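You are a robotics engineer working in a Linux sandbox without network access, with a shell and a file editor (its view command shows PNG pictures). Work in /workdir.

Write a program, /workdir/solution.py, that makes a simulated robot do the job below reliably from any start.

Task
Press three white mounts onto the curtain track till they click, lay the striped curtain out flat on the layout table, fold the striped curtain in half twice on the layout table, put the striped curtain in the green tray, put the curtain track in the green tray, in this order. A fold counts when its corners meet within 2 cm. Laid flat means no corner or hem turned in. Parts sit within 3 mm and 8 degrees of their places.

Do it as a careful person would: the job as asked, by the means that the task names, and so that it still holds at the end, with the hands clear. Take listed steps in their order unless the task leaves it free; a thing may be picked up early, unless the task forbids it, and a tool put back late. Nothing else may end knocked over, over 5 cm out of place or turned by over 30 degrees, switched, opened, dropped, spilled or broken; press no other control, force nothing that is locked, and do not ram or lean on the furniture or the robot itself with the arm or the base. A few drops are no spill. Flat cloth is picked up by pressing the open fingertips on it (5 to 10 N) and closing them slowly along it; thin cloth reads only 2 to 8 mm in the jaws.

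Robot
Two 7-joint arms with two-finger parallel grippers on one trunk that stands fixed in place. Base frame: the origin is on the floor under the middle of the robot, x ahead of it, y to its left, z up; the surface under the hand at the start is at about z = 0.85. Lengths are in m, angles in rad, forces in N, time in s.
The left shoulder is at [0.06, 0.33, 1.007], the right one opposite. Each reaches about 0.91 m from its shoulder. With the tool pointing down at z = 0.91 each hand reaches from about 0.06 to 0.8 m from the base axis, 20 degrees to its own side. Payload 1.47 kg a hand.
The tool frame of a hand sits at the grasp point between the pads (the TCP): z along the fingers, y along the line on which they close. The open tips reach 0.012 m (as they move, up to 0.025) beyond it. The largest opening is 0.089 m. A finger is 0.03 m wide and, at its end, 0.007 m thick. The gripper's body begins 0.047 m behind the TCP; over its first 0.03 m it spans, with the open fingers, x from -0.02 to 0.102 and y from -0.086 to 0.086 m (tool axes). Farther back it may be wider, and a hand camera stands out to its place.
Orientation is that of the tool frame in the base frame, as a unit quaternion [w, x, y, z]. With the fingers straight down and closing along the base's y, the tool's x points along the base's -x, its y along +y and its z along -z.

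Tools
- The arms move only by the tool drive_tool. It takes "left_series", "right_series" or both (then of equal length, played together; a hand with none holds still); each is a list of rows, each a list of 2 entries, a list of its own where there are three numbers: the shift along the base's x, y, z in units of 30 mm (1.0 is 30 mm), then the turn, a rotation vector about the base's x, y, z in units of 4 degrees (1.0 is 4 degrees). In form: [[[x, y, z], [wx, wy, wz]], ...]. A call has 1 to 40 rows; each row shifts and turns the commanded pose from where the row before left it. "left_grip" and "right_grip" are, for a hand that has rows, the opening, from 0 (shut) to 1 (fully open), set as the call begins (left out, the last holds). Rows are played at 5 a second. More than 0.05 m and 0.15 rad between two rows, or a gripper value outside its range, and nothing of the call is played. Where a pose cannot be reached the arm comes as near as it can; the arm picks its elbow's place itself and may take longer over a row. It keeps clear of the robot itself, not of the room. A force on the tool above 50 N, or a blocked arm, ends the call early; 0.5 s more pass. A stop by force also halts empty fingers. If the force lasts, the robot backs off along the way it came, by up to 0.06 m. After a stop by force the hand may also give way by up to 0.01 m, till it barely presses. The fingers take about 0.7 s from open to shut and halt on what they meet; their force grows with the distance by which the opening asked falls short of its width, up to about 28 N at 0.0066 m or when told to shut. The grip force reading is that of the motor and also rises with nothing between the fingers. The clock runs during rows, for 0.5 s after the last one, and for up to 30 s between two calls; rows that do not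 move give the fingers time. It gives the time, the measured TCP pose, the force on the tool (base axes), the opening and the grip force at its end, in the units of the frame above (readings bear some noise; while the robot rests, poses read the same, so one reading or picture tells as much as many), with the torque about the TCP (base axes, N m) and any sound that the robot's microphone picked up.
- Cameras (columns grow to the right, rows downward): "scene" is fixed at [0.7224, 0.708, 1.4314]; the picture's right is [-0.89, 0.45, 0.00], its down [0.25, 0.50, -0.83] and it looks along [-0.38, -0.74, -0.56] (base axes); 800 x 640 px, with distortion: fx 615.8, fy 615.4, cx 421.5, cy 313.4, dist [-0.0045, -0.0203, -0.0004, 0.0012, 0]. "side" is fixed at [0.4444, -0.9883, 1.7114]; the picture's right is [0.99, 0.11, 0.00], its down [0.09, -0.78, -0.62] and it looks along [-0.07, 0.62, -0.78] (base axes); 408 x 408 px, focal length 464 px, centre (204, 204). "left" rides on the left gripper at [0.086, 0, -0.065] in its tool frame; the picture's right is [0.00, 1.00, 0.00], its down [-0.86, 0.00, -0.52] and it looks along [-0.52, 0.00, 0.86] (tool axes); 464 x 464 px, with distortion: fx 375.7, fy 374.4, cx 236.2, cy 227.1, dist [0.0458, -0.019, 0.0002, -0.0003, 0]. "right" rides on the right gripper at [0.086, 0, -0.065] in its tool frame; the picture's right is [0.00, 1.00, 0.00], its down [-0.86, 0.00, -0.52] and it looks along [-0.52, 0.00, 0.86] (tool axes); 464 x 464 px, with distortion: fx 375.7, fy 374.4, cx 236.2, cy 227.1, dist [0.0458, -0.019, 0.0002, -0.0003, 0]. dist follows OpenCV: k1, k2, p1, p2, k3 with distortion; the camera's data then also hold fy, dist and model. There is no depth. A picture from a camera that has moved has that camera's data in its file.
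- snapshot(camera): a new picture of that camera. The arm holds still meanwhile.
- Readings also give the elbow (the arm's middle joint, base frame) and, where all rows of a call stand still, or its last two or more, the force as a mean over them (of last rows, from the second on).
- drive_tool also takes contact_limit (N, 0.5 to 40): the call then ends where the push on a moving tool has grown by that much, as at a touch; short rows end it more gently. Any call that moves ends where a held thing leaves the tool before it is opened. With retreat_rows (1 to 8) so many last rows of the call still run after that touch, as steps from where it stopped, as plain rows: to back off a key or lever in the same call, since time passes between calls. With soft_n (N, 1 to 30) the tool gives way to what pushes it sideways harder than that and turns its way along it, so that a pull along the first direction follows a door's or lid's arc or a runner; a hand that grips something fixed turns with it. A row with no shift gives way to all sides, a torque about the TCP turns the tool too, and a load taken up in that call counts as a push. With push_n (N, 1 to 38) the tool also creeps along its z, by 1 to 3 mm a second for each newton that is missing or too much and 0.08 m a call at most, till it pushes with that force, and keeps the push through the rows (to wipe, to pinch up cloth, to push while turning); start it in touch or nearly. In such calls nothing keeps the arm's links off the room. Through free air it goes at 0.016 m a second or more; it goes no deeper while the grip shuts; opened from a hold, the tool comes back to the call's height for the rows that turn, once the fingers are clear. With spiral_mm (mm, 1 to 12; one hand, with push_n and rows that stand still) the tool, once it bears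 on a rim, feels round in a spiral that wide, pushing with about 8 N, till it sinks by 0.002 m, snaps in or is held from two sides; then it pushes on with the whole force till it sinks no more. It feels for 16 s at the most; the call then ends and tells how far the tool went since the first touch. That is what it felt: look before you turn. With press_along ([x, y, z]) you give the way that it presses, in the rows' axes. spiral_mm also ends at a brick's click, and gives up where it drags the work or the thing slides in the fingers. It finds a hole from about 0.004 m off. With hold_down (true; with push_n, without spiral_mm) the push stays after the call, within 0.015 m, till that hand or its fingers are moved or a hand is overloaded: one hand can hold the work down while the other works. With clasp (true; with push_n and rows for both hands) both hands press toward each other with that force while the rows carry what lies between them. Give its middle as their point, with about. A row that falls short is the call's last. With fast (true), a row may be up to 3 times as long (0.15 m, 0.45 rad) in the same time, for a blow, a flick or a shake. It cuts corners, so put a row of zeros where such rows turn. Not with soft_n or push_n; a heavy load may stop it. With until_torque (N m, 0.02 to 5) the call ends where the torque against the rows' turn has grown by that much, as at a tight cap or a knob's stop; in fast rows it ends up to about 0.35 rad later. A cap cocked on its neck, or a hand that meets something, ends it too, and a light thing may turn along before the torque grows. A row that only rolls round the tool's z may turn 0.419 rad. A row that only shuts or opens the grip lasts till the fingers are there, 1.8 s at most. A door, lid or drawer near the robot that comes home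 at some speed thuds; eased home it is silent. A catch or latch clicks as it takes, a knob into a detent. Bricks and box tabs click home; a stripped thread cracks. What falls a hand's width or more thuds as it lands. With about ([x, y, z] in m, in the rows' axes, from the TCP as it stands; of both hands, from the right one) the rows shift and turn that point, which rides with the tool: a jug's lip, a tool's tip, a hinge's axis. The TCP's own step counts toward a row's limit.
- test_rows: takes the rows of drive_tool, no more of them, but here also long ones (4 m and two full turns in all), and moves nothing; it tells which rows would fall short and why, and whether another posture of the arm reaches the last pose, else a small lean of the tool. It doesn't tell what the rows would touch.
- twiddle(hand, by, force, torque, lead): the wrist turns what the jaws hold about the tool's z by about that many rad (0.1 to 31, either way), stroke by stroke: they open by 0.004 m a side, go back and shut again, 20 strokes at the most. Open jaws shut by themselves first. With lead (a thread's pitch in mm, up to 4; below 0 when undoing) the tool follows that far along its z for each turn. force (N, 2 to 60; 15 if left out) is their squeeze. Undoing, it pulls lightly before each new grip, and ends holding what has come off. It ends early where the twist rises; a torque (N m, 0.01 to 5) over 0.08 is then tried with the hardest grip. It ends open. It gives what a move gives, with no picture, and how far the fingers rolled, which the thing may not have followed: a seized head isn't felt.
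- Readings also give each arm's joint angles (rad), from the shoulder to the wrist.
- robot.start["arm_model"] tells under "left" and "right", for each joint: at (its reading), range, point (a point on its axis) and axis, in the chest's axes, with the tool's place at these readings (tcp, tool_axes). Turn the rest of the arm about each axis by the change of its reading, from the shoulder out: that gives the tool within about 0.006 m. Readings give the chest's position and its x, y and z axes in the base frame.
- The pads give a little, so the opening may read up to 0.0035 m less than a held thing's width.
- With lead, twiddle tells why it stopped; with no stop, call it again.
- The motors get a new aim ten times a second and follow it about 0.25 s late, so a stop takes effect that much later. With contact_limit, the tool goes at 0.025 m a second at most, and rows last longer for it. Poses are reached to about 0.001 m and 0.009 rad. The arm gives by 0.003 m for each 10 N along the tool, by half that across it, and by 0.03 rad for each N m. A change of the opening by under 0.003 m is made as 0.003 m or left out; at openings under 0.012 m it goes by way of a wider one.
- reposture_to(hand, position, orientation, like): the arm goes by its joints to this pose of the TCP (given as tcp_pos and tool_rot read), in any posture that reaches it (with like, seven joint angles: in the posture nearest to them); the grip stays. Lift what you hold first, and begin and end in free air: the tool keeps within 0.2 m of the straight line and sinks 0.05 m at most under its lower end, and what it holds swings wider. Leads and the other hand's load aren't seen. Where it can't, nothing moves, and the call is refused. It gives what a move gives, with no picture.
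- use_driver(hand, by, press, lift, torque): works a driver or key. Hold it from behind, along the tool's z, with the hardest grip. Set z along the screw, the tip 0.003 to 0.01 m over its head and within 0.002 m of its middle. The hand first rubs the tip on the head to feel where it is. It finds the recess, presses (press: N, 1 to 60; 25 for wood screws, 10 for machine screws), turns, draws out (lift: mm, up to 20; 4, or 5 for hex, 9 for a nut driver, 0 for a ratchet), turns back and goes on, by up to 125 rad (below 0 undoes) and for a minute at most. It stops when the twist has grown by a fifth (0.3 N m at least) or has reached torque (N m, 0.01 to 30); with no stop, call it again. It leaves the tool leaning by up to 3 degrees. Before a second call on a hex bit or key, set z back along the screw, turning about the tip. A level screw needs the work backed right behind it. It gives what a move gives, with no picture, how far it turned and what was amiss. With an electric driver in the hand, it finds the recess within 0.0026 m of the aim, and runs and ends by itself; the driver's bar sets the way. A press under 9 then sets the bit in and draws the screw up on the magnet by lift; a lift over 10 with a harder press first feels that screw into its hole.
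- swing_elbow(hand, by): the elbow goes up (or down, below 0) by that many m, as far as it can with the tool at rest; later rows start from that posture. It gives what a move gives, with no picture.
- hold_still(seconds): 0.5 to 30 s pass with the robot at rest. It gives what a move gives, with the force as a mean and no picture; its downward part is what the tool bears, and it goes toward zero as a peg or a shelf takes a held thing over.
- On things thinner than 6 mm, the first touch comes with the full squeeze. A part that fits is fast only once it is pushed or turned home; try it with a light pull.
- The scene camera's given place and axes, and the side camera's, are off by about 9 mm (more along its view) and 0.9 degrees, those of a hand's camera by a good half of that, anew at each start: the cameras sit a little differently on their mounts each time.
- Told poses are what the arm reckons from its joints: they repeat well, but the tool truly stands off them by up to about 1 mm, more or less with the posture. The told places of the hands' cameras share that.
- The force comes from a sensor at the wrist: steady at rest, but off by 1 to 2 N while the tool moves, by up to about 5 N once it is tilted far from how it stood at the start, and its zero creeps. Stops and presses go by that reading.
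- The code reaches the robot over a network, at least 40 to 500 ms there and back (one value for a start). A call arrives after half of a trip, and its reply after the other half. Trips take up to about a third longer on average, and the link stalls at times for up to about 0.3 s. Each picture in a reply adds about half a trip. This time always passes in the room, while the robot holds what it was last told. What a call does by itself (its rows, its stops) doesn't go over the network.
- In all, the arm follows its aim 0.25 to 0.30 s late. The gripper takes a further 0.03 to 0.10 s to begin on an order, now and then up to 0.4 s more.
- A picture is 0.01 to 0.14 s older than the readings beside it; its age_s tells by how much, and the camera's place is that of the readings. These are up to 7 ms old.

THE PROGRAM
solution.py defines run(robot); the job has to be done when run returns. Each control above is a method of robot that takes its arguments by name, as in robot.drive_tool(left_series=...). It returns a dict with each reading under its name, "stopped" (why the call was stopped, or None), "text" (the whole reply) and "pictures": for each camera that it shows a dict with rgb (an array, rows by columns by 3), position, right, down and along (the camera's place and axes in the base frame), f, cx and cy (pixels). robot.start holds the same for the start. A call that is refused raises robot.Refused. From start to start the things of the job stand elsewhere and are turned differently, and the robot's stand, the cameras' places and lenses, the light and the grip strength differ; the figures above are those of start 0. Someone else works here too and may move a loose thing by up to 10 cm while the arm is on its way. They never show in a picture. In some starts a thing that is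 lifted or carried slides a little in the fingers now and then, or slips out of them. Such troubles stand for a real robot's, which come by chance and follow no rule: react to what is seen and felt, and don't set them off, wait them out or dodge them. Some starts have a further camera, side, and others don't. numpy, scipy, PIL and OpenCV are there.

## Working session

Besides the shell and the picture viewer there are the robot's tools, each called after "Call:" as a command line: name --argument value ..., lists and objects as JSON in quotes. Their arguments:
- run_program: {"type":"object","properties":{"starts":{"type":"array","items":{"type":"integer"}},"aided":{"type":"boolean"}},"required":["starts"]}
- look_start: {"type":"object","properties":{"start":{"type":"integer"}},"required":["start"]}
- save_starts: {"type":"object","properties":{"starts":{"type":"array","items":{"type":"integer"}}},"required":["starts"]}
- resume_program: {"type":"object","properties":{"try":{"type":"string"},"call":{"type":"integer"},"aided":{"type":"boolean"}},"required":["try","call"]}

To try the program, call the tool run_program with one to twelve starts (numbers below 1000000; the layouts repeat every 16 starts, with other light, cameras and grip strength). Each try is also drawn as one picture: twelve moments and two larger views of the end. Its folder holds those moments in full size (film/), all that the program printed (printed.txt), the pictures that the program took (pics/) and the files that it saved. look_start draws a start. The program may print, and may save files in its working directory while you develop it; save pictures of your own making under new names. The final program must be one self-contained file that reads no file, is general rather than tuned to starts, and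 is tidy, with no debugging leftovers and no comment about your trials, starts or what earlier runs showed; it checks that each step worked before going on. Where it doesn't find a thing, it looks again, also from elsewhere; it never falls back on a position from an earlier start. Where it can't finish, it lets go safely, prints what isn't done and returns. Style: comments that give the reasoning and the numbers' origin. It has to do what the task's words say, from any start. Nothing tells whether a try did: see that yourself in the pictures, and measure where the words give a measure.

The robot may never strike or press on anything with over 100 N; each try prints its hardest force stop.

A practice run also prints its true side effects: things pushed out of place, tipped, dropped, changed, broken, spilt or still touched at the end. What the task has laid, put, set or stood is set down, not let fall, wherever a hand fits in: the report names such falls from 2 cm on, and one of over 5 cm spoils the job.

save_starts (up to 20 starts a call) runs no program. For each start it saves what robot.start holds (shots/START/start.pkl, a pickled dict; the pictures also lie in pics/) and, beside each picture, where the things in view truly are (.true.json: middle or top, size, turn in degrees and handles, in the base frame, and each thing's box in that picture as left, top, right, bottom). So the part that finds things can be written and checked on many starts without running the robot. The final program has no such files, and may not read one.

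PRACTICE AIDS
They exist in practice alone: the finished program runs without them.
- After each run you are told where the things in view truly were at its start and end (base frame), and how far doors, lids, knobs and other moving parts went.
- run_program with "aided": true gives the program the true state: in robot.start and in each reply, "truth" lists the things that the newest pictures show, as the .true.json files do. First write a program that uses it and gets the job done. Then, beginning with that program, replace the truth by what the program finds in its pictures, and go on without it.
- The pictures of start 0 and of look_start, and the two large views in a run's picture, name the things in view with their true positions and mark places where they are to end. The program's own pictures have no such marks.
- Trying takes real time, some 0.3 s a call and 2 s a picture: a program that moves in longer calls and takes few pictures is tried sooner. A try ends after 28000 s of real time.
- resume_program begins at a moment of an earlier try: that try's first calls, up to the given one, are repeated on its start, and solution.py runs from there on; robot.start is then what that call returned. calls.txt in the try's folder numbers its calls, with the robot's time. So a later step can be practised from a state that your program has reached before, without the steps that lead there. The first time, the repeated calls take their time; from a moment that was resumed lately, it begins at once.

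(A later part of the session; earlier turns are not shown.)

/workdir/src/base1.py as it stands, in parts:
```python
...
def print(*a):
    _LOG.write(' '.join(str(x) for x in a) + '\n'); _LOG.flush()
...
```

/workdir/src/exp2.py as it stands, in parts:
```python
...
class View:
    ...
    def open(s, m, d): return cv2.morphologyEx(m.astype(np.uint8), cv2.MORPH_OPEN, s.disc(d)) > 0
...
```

View /workdir/runs/084_start116/film.png

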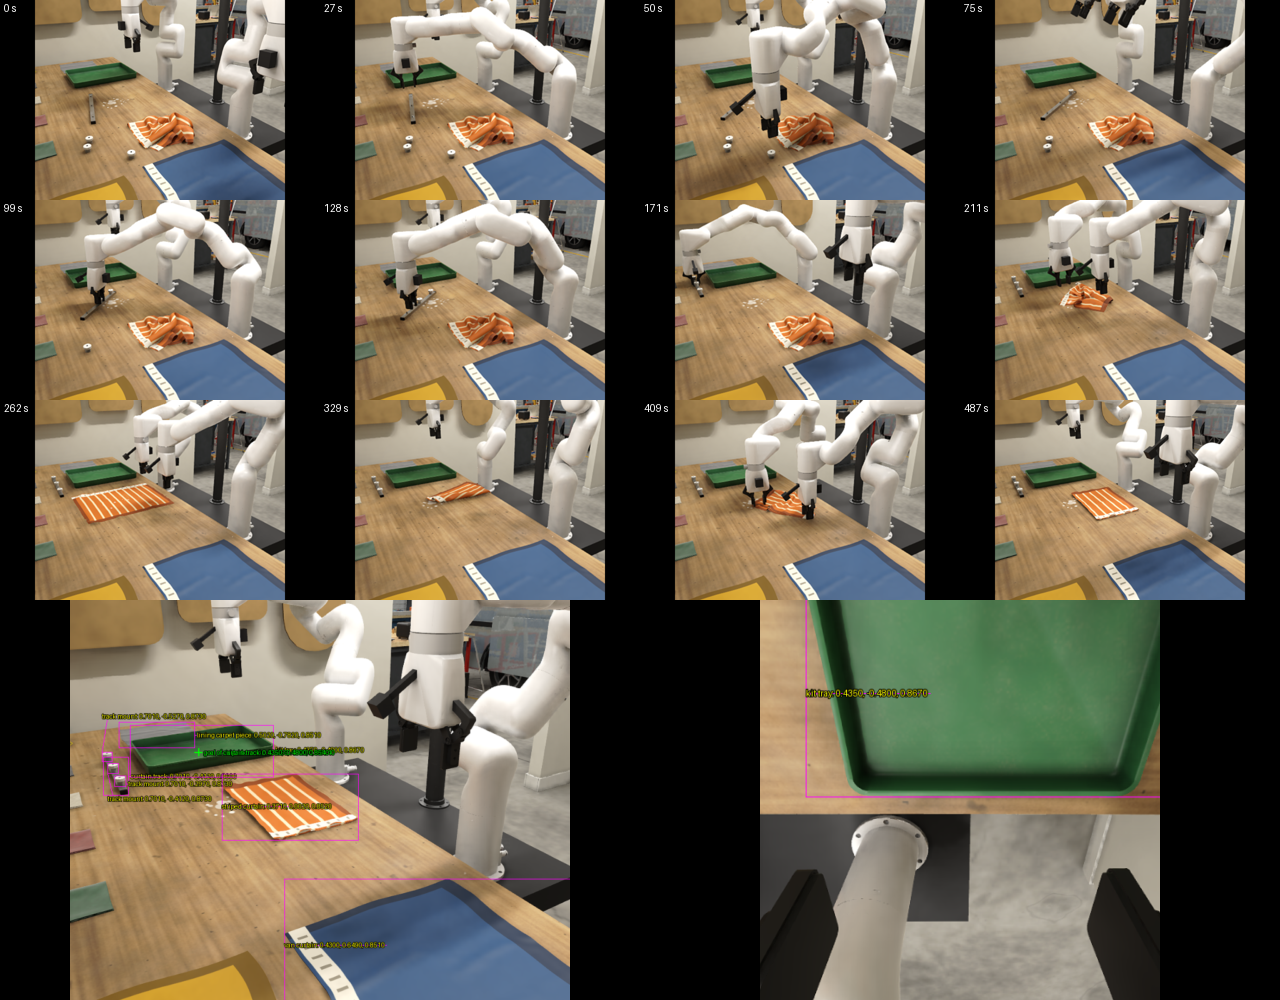

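```bash
cd /workdir && sed -n 1,384p prog/70_curtain.py
```

```text
# ---------------------------------------------------------------------------------- the curtain

PINCH_Z = TABLE + 0.029     # the fingertips are just above flat cloth
HANDS_APART = 0.172         # the least for two hands with a camera between them


@dataclass
class Pinch:
    """Where the jaws end up. The inner finger stays put while the outer one comes in from the
    side `outward` and gathers an arch of cloth; with no such side both fingers move."""
    pose: Pose
    outward: np.ndarray = (0.0, 0.0)
    opening: float = 0.04
    # For a pinch at one end of an edge:
    along: np.ndarray = None        # the direction in which that edge leaves its corner
    inward: np.ndarray = None       # and that of the other edge
    corner: np.ndarray = None
    bite: tuple = (0.0007, 0.02)    # what the shut jaws should read

    @staticmethod
    def across(corner, k, deep):
        """Across a corner, to carry its edge k. The outer finger sets out from the bare table,
        or, for a deep pinch, from the cloth."""
        along, inward = corner.edges[k], corner.edges[1 - k]
        outward = -(along + inward) / norm(along + inward)
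        xy = corner.xy - (0.058 if deep else 0.034) * outward
        return Pinch(Pose(at_height(xy, PINCH_Z), heading(normal(outward))),
                     outward, 0.04, along, inward, corner.xy)

    @staticmethod
    def astride(end, other, opening, side=0):
        """Astride a line that is to become a crease, with the fingers just within its one end.
        If only one finger is to move, `side` is 1 for the left one as seen from there, or -1."""
        length = norm(other - end)
        along, aside = (other - end) / length, min((length - HANDS_APART) / 2, 0.018)
        end = end - side * opening / 2 * normal(along)
        return Pinch(Pose(at_height(end + aside * along, PINCH_Z), heading(along)),
                     side * normal(along), opening, along, normal(along), end)

    def inset(self):
        """How far the jaws are from the corner: along the edge, and into the cloth."""
        return np.linalg.solve(np.array([self.along, self.inward]).T, self.pose.p[:2] - self.corner)

    def slant(self):
        """The angle between the jaws and the edge."""
        return math.asin(min(abs(self.outward @ self.along), 1))

    def opened(self, gap):
        return self.pose.shifted(np.multiply(self.outward, gap / 2))


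@dataclass
class Edge:
    """An edge of the curtain as two hands carry it."""
    middle: np.ndarray      # between the two TCPs
    direction: float        # from the right hand to the left
    gap: float
    trail: float            # 1: the cloth lies to the left of that direction, 0: it hangs

    def moved(self, ahead, height, trail=0.0):
        """Shifted to the right of its direction, which as a rule is away from the robot, with
        the fingertips that high."""
        xy = self.middle[:2] - ahead * normal(unit(self.direction))
        return replace(self, trail=trail, middle=at_height(xy, TABLE + TIP + height))

    def turned(self, angle):
        return replace(self, direction=self.direction + angle)


@dataclass
class Hold:
    """A way for the two hands to take an edge or a crease by its ends."""
    pinches: dict
    turns: dict         # half turns by which each hand differs from having its camera outside
    length: float       # of the edge
    drop: float         # of the cloth, from that edge to the opposite one
    cost: float

    def insets(self):
        return np.array([self.pinches[hand].inset() for hand in HANDS])

    def free(self):
        """The length of cloth that hangs from the jaws."""
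        return self.drop - self.insets()[:, 1].mean()

    def gap(self):
        return norm(self.pinches['left'].pose.p - self.pinches['right'].pose.p)

    def pose(self, hand, edge):
        """The jaws are parallel to cloth that hangs, and turn back to their slant as it trails."""
        side, pinch, across = SIDE[hand], self.pinches[hand], unit(edge.direction)
        deeper, swing = pinch.inset()[1] - self.insets()[:, 1].mean(), edge.trail * PI / 2
        offset = at_height(side * edge.gap / 2 * across + deeper * math.sin(swing) * normal(across),
                           -deeper * math.cos(swing))
        yaw = edge.direction + PI * (side > 0) + side * edge.trail * pinch.slant()
        return within_reach(hand, Pose(edge.middle + offset, yaw + PI * self.turns[hand]))

    def poses(self, edge):
        return {hand: self.pose(hand, edge) for hand in HANDS}

    def through(self, *edges):
        return {hand: [self.pose(hand, edge) for edge in edges] for hand in HANDS}


def collide(left, right):
    """Whether two upright hands would touch, each taken as discs round wrist, camera and links."""
    body = ((0, 0, 0.058), (-0.075, 0, 0.033), (0, 0.05, 0.03), (0, -0.05, 0.03))
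    discs = [[(pose.p[:2] + along * unit(pose.yaw) + aside * normal(unit(pose.yaw)), radius)
              for along, aside, radius in body] for pose in (left, right)]
    return any(norm(a - b) < ra + rb for (a, ra), (b, rb) in product(*discs))


def wheel(start, end):
    """Paths on which two hands wheel about their middle. On straight ones they would close in."""
    spans = [(poses['left'].p - poses['right'].p)[:2] for poses in (start, end)]
    paths = {hand: [] for hand in HANDS}
    for t in (0.25, 0.5, 0.75, 1):
        span = (1 - t) * spans[0] + t * spans[1]
        short = (1 - t) * norm(spans[0]) + t * norm(spans[1]) - norm(span)
        for hand in HANDS:
            outward = SIDE[hand] * span / norm(span)
            paths[hand].append(start[hand].toward(end[hand], t).shifted(short / 2 * outward))
    return paths


def holds(pinches, length, drop, cost=0.0):
    """The ways in which both arms can take these two pinches and then hold them side by side."""
    for pair in (dict(zip(HANDS, pinches)), dict(zip(HANDS, pinches[::-1]))):
        turn = wrap(PI / 2 - heading(pair['left'].corner - pair['right'].corner))
        taken, turns = {}, {}
        for hand, pinch in pair.items():
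            # The edge has to end up running straight across to the other hand.
            hanging = Pose([0.3, 0.14 * SIDE[hand], 0.9], PI / 2 + PI * (hand == 'left'))
            change = wrap(2 * (heading(pinch.along) - pinch.pose.yaw)) / 2 + turn \
                + wrap(-SIDE[hand] * PI / 2 - heading(pinch.along) - turn)
            for extra in (PI, 0):
                way = replace(pinch, pose=legal(hand, replace(pinch.pose, yaw=pinch.pose.yaw + extra)))
                count = round((way.pose.yaw + change - hanging.yaw) / PI)
                end = replace(hanging, yaw=hanging.yaw + PI * count)
                if feasible(hand, way.pose, way.opened(way.opening), end) \
                        and abs(legal(hand, end).yaw - end.yaw) < 1 \
                        and (hand not in turns or count % 2 == 0):
                    taken[hand], turns[hand] = way, count
        if len(turns) == 2 and abs(turn) < 1.9 and not collide(*(way.pose for way in taken.values())):
            yield Hold(taken, turns, length, drop, cost + 0.2 * abs(turn))


def cheapest(ways):
    return min(ways, key=lambda hold: hold.cost, default=None)


def lay_hold(cloth, table):
    """A way to lift the curtain by an edge; a straight, short edge is the best."""
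    ways = []
    for a, b, doubt in cloth.edges():
        short = a.taped != b.taped
        length, drop = (CLOTH_SHORT, CLOTH_LONG) if short else (CLOTH_LONG, CLOTH_SHORT)
        pinches = [Pinch.across(a, 0, short or not a.clear),
                   Pinch.across(b, 1, not (short and b.clear))]
        if norm(b.xy - a.xy) < length + 0.025 \
                and table.room(np.array([pinch.opened(0.08).p[:2] for pinch in pinches])) > 0.01:
            # Taken the other way round it would land on its back, with these corners turned in.
            ways += [hold for hold in holds(pinches, length, drop, doubt + (not short))
                     if hold.pinches['right'].corner is a.xy]
    return cheapest(ways)


def first_fold_hold(cloth):
    """A way to take the flat curtain by the line that halves its long sides."""
    box = cloth.quadrangle()[0]
    a, b, c, d = np.roll(box, int(norm(box[1] - box[0]) < norm(box[2] - box[1])), 0)
    long, short = (b - a + c - d) / 2, (c + d - a - b) / 2
    # A pucker near one end misleads the outline but not the stripes, which count the more.
    right, left = (cloth.between_stripes(box.mean(0) + way * 0.36 * short, long / norm(long))
                   for way in (-1, 1))
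    stripes = heading(left - right)
    along = unit(stripes + 0.3 * wrap(heading(normal(long)) - stripes))
    length = abs(short @ along)
    ends = [(left + right + way * length * along) / 2 for way in (-1, 1)]
    pinches = [Pinch.astride(*ends, 0.037), Pinch.astride(*ends[::-1], 0.037)]
    return cheapest(holds(pinches, length, norm(long) / 2 - 0.02))


def second_fold_hold(cloth, wider):
    """A way to take the once folded curtain by the middle of its open edges and of its crease.

    Both layers have to rise in one arch, and do so if 43 % of the 0.335 m stays outside either
    finger. With more, the lower layer is left behind (the jaws then read under 2.8 mm); with
    less, the upper one is drawn in 15 mm farther. The left finger rests, so that the layers
    cannot slide as a whole.
    """
    near, far = cloth.near_and_far().mean(1)
    sides = [cloth.breadth(near, far), cloth.breadth(far, near)]
    pinches = []
    for (end, length), (other, _), side, least in zip(sides, sides[::-1], (-1, 1), (0.00275, 0.0007)):
        opening = max(length - 2 * 0.4277 * max(length, 0.335), 0.044) + wider
        pinches.append(replace(Pinch.astride(end, other, opening, side), bite=(least, 0.006)))
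    return cheapest(hold for hold in holds(pinches, norm(far - near), CLOTH_SHORT / 2 - 0.013)
                    if hold.turns['left'] == 0)


def unfold_hold(cloth):
    """A way to take only the top layer of the folded curtain, 40 mm inside its left edge."""
    near, far = sorted(sorted(cloth.quadrangle()[0], key=lambda xy: xy[1])[2:], key=lambda xy: xy[0])
    inside = 0.04 * normal(near - far) / norm(near - far)
    pinches = [Pinch.astride(near + inside, far + inside, 0.035, 1),
               Pinch.astride(far + inside, near + inside, 0.035, -1)]
    return cheapest(hold for hold in holds(pinches, norm(far - near), CLOTH_SHORT - 0.02)
                    if hold.pinches['left'].corner is pinches[0].corner)


class CurtainWork:
    """Laying out, folding and stowing the striped curtain."""

    def __init__(self, arms, table):
        self.arms, self.table = arms, table
        self.near = table.plan.xy[table.to_curtain == 0].mean(0)    # where to look for it first
        self.handled = False

    def look(self, height=1.33):
        """The curtain from above, with the hands clear of it."""
        for attempt in range(4):
            hand = 'left' if self.near[1] > -0.12 else 'right'
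            x = np.clip(self.near[0] - (height - 0.9) / 5.4, 0.32, 0.46)
            self.arms.travel({hand: overhead((x, self.near[1]), height)})
            pictures = [self.arms.look(hand)]
            if not self.handled:    # the surveys do not always reach the table's edge
                self.table.edge = min(self.table.edge, Table(pictures).edge)
            cloth = Cloth(pictures, self.near, self.table)
            if not cloth.found:
                cloth = Cloth(self.arms.survey(attempt), (0.5, 0), self.table)
            if cloth.found:
                self.near = cloth.centre
                if cloth.whole or attempt:
                    return cloth
            height = 1.33
        raise GiveUp('the curtain is nowhere to be seen')

    # -- handling cloth

    def holding(self, hands):
        return all(0.0007 < self.arms.width(hand) < 0.02 for hand in hands)

    def work_jaws(self, pinches, shares, force):
        """Open or shut the jaws in steps, pressing on the table, with the inner fingers at rest."""
        for share in shares:
            gaps = {hand: min(share * pinch.opening, OPEN) for hand, pinch in pinches.items()}
            self.arms.move({hand: pinch.opened(gaps[hand]).z(self.arms.pose(hand).p[2])
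                            for hand, pinch in pinches.items()}, gaps, push_n=force)

    def pinch(self, pinches, forces=(7, 10, 10)):
        """Take the cloth. A hand that gets none tries again, wider and with the next force,
        while the other holds on, for every pinch leaves a crease."""
        arms, todo = self.arms, pinches
        for hand, pinch in pinches.items():
            pinch.pose = legal(hand, pinch.pose)
        for attempt, force in enumerate(forces):
            opening = {hand: pinches[hand].opening if hand in pinches else OPEN for hand in HANDS}
            poses = {hand: pinch.opened(pinch.opening) for hand, pinch in todo.items()}
            if attempt:
                arms.move({hand: pose.up(0.03) for hand, pose in poses.items()}, opening, rest=1)
            elif not arms.travel({hand: pose.z(0.945) for hand, pose in poses.items()}, opening):
                return False
            arms.move(poses, step=0.03)
            arms.stay(todo, rest=2, push_n=force)
            self.work_jaws(todo, (0.75, 0.5, 0.25, 0), force)
            arms.move({hand: arms.pose(hand).up(0.008) for hand in todo}, rest=2)
            todo = {hand: pinch for hand, pinch in todo.items()
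                    if not pinch.bite[0] < arms.width(hand) < pinch.bite[1]}
            if not todo:
                self.handled = True
                return True
            if attempt + 1 == len(forces):
                break
            if self.holding(todo):
                self.unpinch(todo, force)
            arms.move({hand: arms.pose(hand).up(0.03) for hand in todo})
            for pinch in todo.values():
                pinch.pose, pinch.opening = pinch.opened(-0.008), pinch.opening + 0.008
        for hand in todo:
            print(f'The {hand} hand has missed the cloth; it reads {1000 * arms.width(hand):.1f} mm.')
        # An arch stands some 15 mm before it follows the fingers, so they open that much wider.
        self.unpinch({hand: replace(pinch, opening=pinch.opening + 0.018)
                      for hand, pinch in pinches.items()}, force)
        arms.rise()
        return False

    def unpinch(self, pinches, force=6.5):
        """Press on the cloth, and let the opening fingers stroke the arches flat."""
        self.arms.move({hand: pinch.opened(0) for hand, pinch in pinches.items()})
        self.arms.stay(pinches, rest=2, push_n=force)
        self.work_jaws(pinches, (0.33, 0.67, 1), force)

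    def release(self, hands, opening=0.06):
        """Open, so that the arch in the jaws can spread, and lift the hands away."""
        self.arms.stay(hands, opening)
        self.arms.rise()

    def lead(self, paths, **options):
        """Move the held cloth; if it slips from a hand, lower it onto the table and let go."""
        arms = self.arms
        arms.move(paths, step=0.03, **options)
        if self.holding(paths):
            return True
        if any(self.holding([hand]) for hand in paths):
            ahead = (0.5 - np.mean([arms.pose(hand).p[0] for hand in paths]), 0)
            arms.move({hand: arms.pose(hand).shifted(ahead).z(PINCH_Z + 0.02) for hand in paths})
        self.release(paths)
        return False

    def hang(self, hold, y, gap):
        """Lift the held cloth till it hangs free, just beyond the table's near edge. Returns
        where the hands then are, or None if it has slipped."""
        free = hold.free()
        top = Edge(np.array([self.table.edge, y, 0]), PI / 2, gap, 0).moved(-0.045, free + 0.03)
        if free < 0.25:
            lift, via = top.middle[2], top
        else:       # the arms get that high only near the robot
            lift, via = 0.95, top.moved(0.11, free - 0.03)
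        lifted = {hand: self.arms.pose(hand).z(lift) for hand in HANDS}
        paths = wheel(lifted, hold.poses(via))
        self.near = np.array([self.table.edge + 0.2, y])
        paths = {hand: [lifted[hand], *paths[hand], hold.pose(hand, top)] for hand in HANDS}
        return top if self.lead(paths, rest=2) else None

    def comb(self, hold, top, path):
        """Let the cloth's end down past the table's edge and draw it along the path. Set down on
        the top, a hem that curls the wrong way would turn under; the edge combs it out."""
        return self.lead(hold.through(top, top.moved(0, hold.free() - 0.04))) \
            and self.lead(hold.through(*path))

    def draw_out(self, hold, top):
        """Draw the hanging curtain out so that it trails flat, and stroke the pinches out."""
        end = top.moved(0.1 + hold.free(), 0.02, 1)     # the corners hang 19 mm out of the jaws
        via = end.moved(-0.24, 0.07, 0.5)
        # Drawn straight, the cloth trails 0.1 rad askew; the hands veer by as much against it.
        via.middle[1] -= 0.024
        end.middle[1] -= 0.048
        if not self.comb(hold, top, [via, end]):
            return False
        pinches = {}
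        for hand, pose in hold.poses(end).items():
            closing = normal(unit(pose.yaw))
            pinches[hand] = Pinch(pose.z(PINCH_Z), closing * np.sign(closing[0]),
                                  hold.pinches[hand].opening / 2 + 0.04)
        self.unpinch(pinches)
        self.arms.rise()
        return True

    # -- laying out

    def drag(self, cloth):
        """Draw the heap out by the right end of its tape, which frees the two left corners. The
        corners that trail come to lie 0.17 m nearer and 0.13 m farther than the hand."""
        spots = [xy for xy in cloth.tape_ends() + [cloth.centre] if xy[0] > self.table.edge + 0.03
                 and reach_room('left', Pose(at_height(xy, 0.945), 0)) > 0.008]
        goal = max(grid([self.table.edge + 0.21], np.arange(-0.24, -0.165, 0.01)),
                   key=lambda xy: min(self.table.room(xy[None]), 0.06) - 0.1 * xy[1]
                   + min(reach_room('left', Pose(at_height(xy, CLEAR), 0)), 0.01))
        start = spots[0] if spots else max(cloth.outline, key=lambda xy: xy[0]) - (0.03, 0)
        if self.pinch({'left': Pinch(Pose(at_height(start, PINCH_Z), PI / 2), opening=0.035)}):
            here = self.arms.pose('left')
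            if self.lead({'left': [here.z(0.905), here.at(at_height(goal, 0.905))]}):
                self.release(['left'])

    def swivel(self, cloth):
        """Give the curtain's middle half a turn under the open fingertips. Its corners follow by
        a quarter turn and stay flat, so the near edge comes to the left, where it can be taken."""
        arms, goal = self.arms, np.array([self.table.edge + 0.19, 0.04])
        hand = 'left' if cloth.centre[1] > 0 else 'right'
        yaw = azimuth(hand, goal) + SIDE[hand] * PI
        start = Pose(at_height(cloth.centre, TABLE + 0.018), yaw + PI / 2)  # open tips reach 13 mm
        arms.travel({hand: start.z(CLEAR)})
        arms.move({hand: start})
        arms.stay([hand], rest=2, push_n=5)
        arms.move({hand: Pose(at_height(goal, arms.pose(hand).p[2]), yaw - PI / 2)}, push_n=5)
        arms.rise()
        self.near = goal

    def pull_aside(self, track):
        """Move the heap by 8 cm, to where there is most room."""
        cloth = self.look()
        shift = max(ring(0, 0.08), key=lambda shift: min(
            self.table.room(cloth.outline + shift), track.distance(cloth.outline + shift).min()))
```

```bash
cd /workdir && timeout 40 python - <<'E'
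from PIL import Image
import glob
def sheet(run, n, out):
    fs = sorted(glob.glob(f'runs/{run}/pics/*_left.png') + glob.glob(f'runs/{run}/pics/*_right.png'))[-n:]
    print(run, [f.split('/')[-1] for f in fs])
    S = Image.new('RGB', (4*348, ((n+3)//4)*348))
    for i, f in enumerate(fs): S.paste(Image.open(f).resize((348,348)), (i%4*348, i//4*348))
    S.save(out)
sheet('084_start116', 12, '/tmp/s116.png')
sheet('084_start112', 16, '/tmp/s112.png')
E
cat prog/*.py | cmp - solution.py && echo same; grep -n -i -E "open\(|truth|debug|trial|start [0-9]|TODO" solution.py; grep -il -E "slip|left the tool|fell|fall|drop" runs/084_start*/calls.txt runs/084_start*/printed.txt; ls runs/084_start116
```

```text
084_start116 ['220_left.png', '238_left.png', '240_left.png', '257_left.png', '264_left.png', '287_left.png', '290_left.png', '297_left.png', '320_left.png', '322_left.png', '331_left.png', '348_left.png']
084_start112 ['199_left.png', '217_left.png', '234_left.png', '236_left.png', '239_right.png', '257_left.png', '259_right.png', '277_left.png', '279_right.png', '297_left.png', '300_right.png', '317_right.png', '319_right.png', '321_right.png', '324_right.png', '337_right.png']
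same
1619:        arms, todo = self.arms, pinches
1624:            poses = {hand: pinch.opened(pinch.opening) for hand, pinch in todo.items()}
1630:            arms.stay(todo, rest=2, push_n=force)
1631:            self.work_jaws(todo, (0.75, 0.5, 0.25, 0), force)
1632:            arms.move({hand: arms.pose(hand).up(0.008) for hand in todo}, rest=2)
1633:            todo = {hand: pinch for hand, pinch in todo.items()
1635:            if not todo:
1640:            if self.holding(todo):
1641:                self.unpinch(todo, force)
1642:            arms.move({hand: arms.pose(hand).up(0.03) for hand in todo})
1643:            for pinch in todo.values():
1645:        for hand in todo:
calls.txt
film
film.png
pics
printed.txt
solution.py
```

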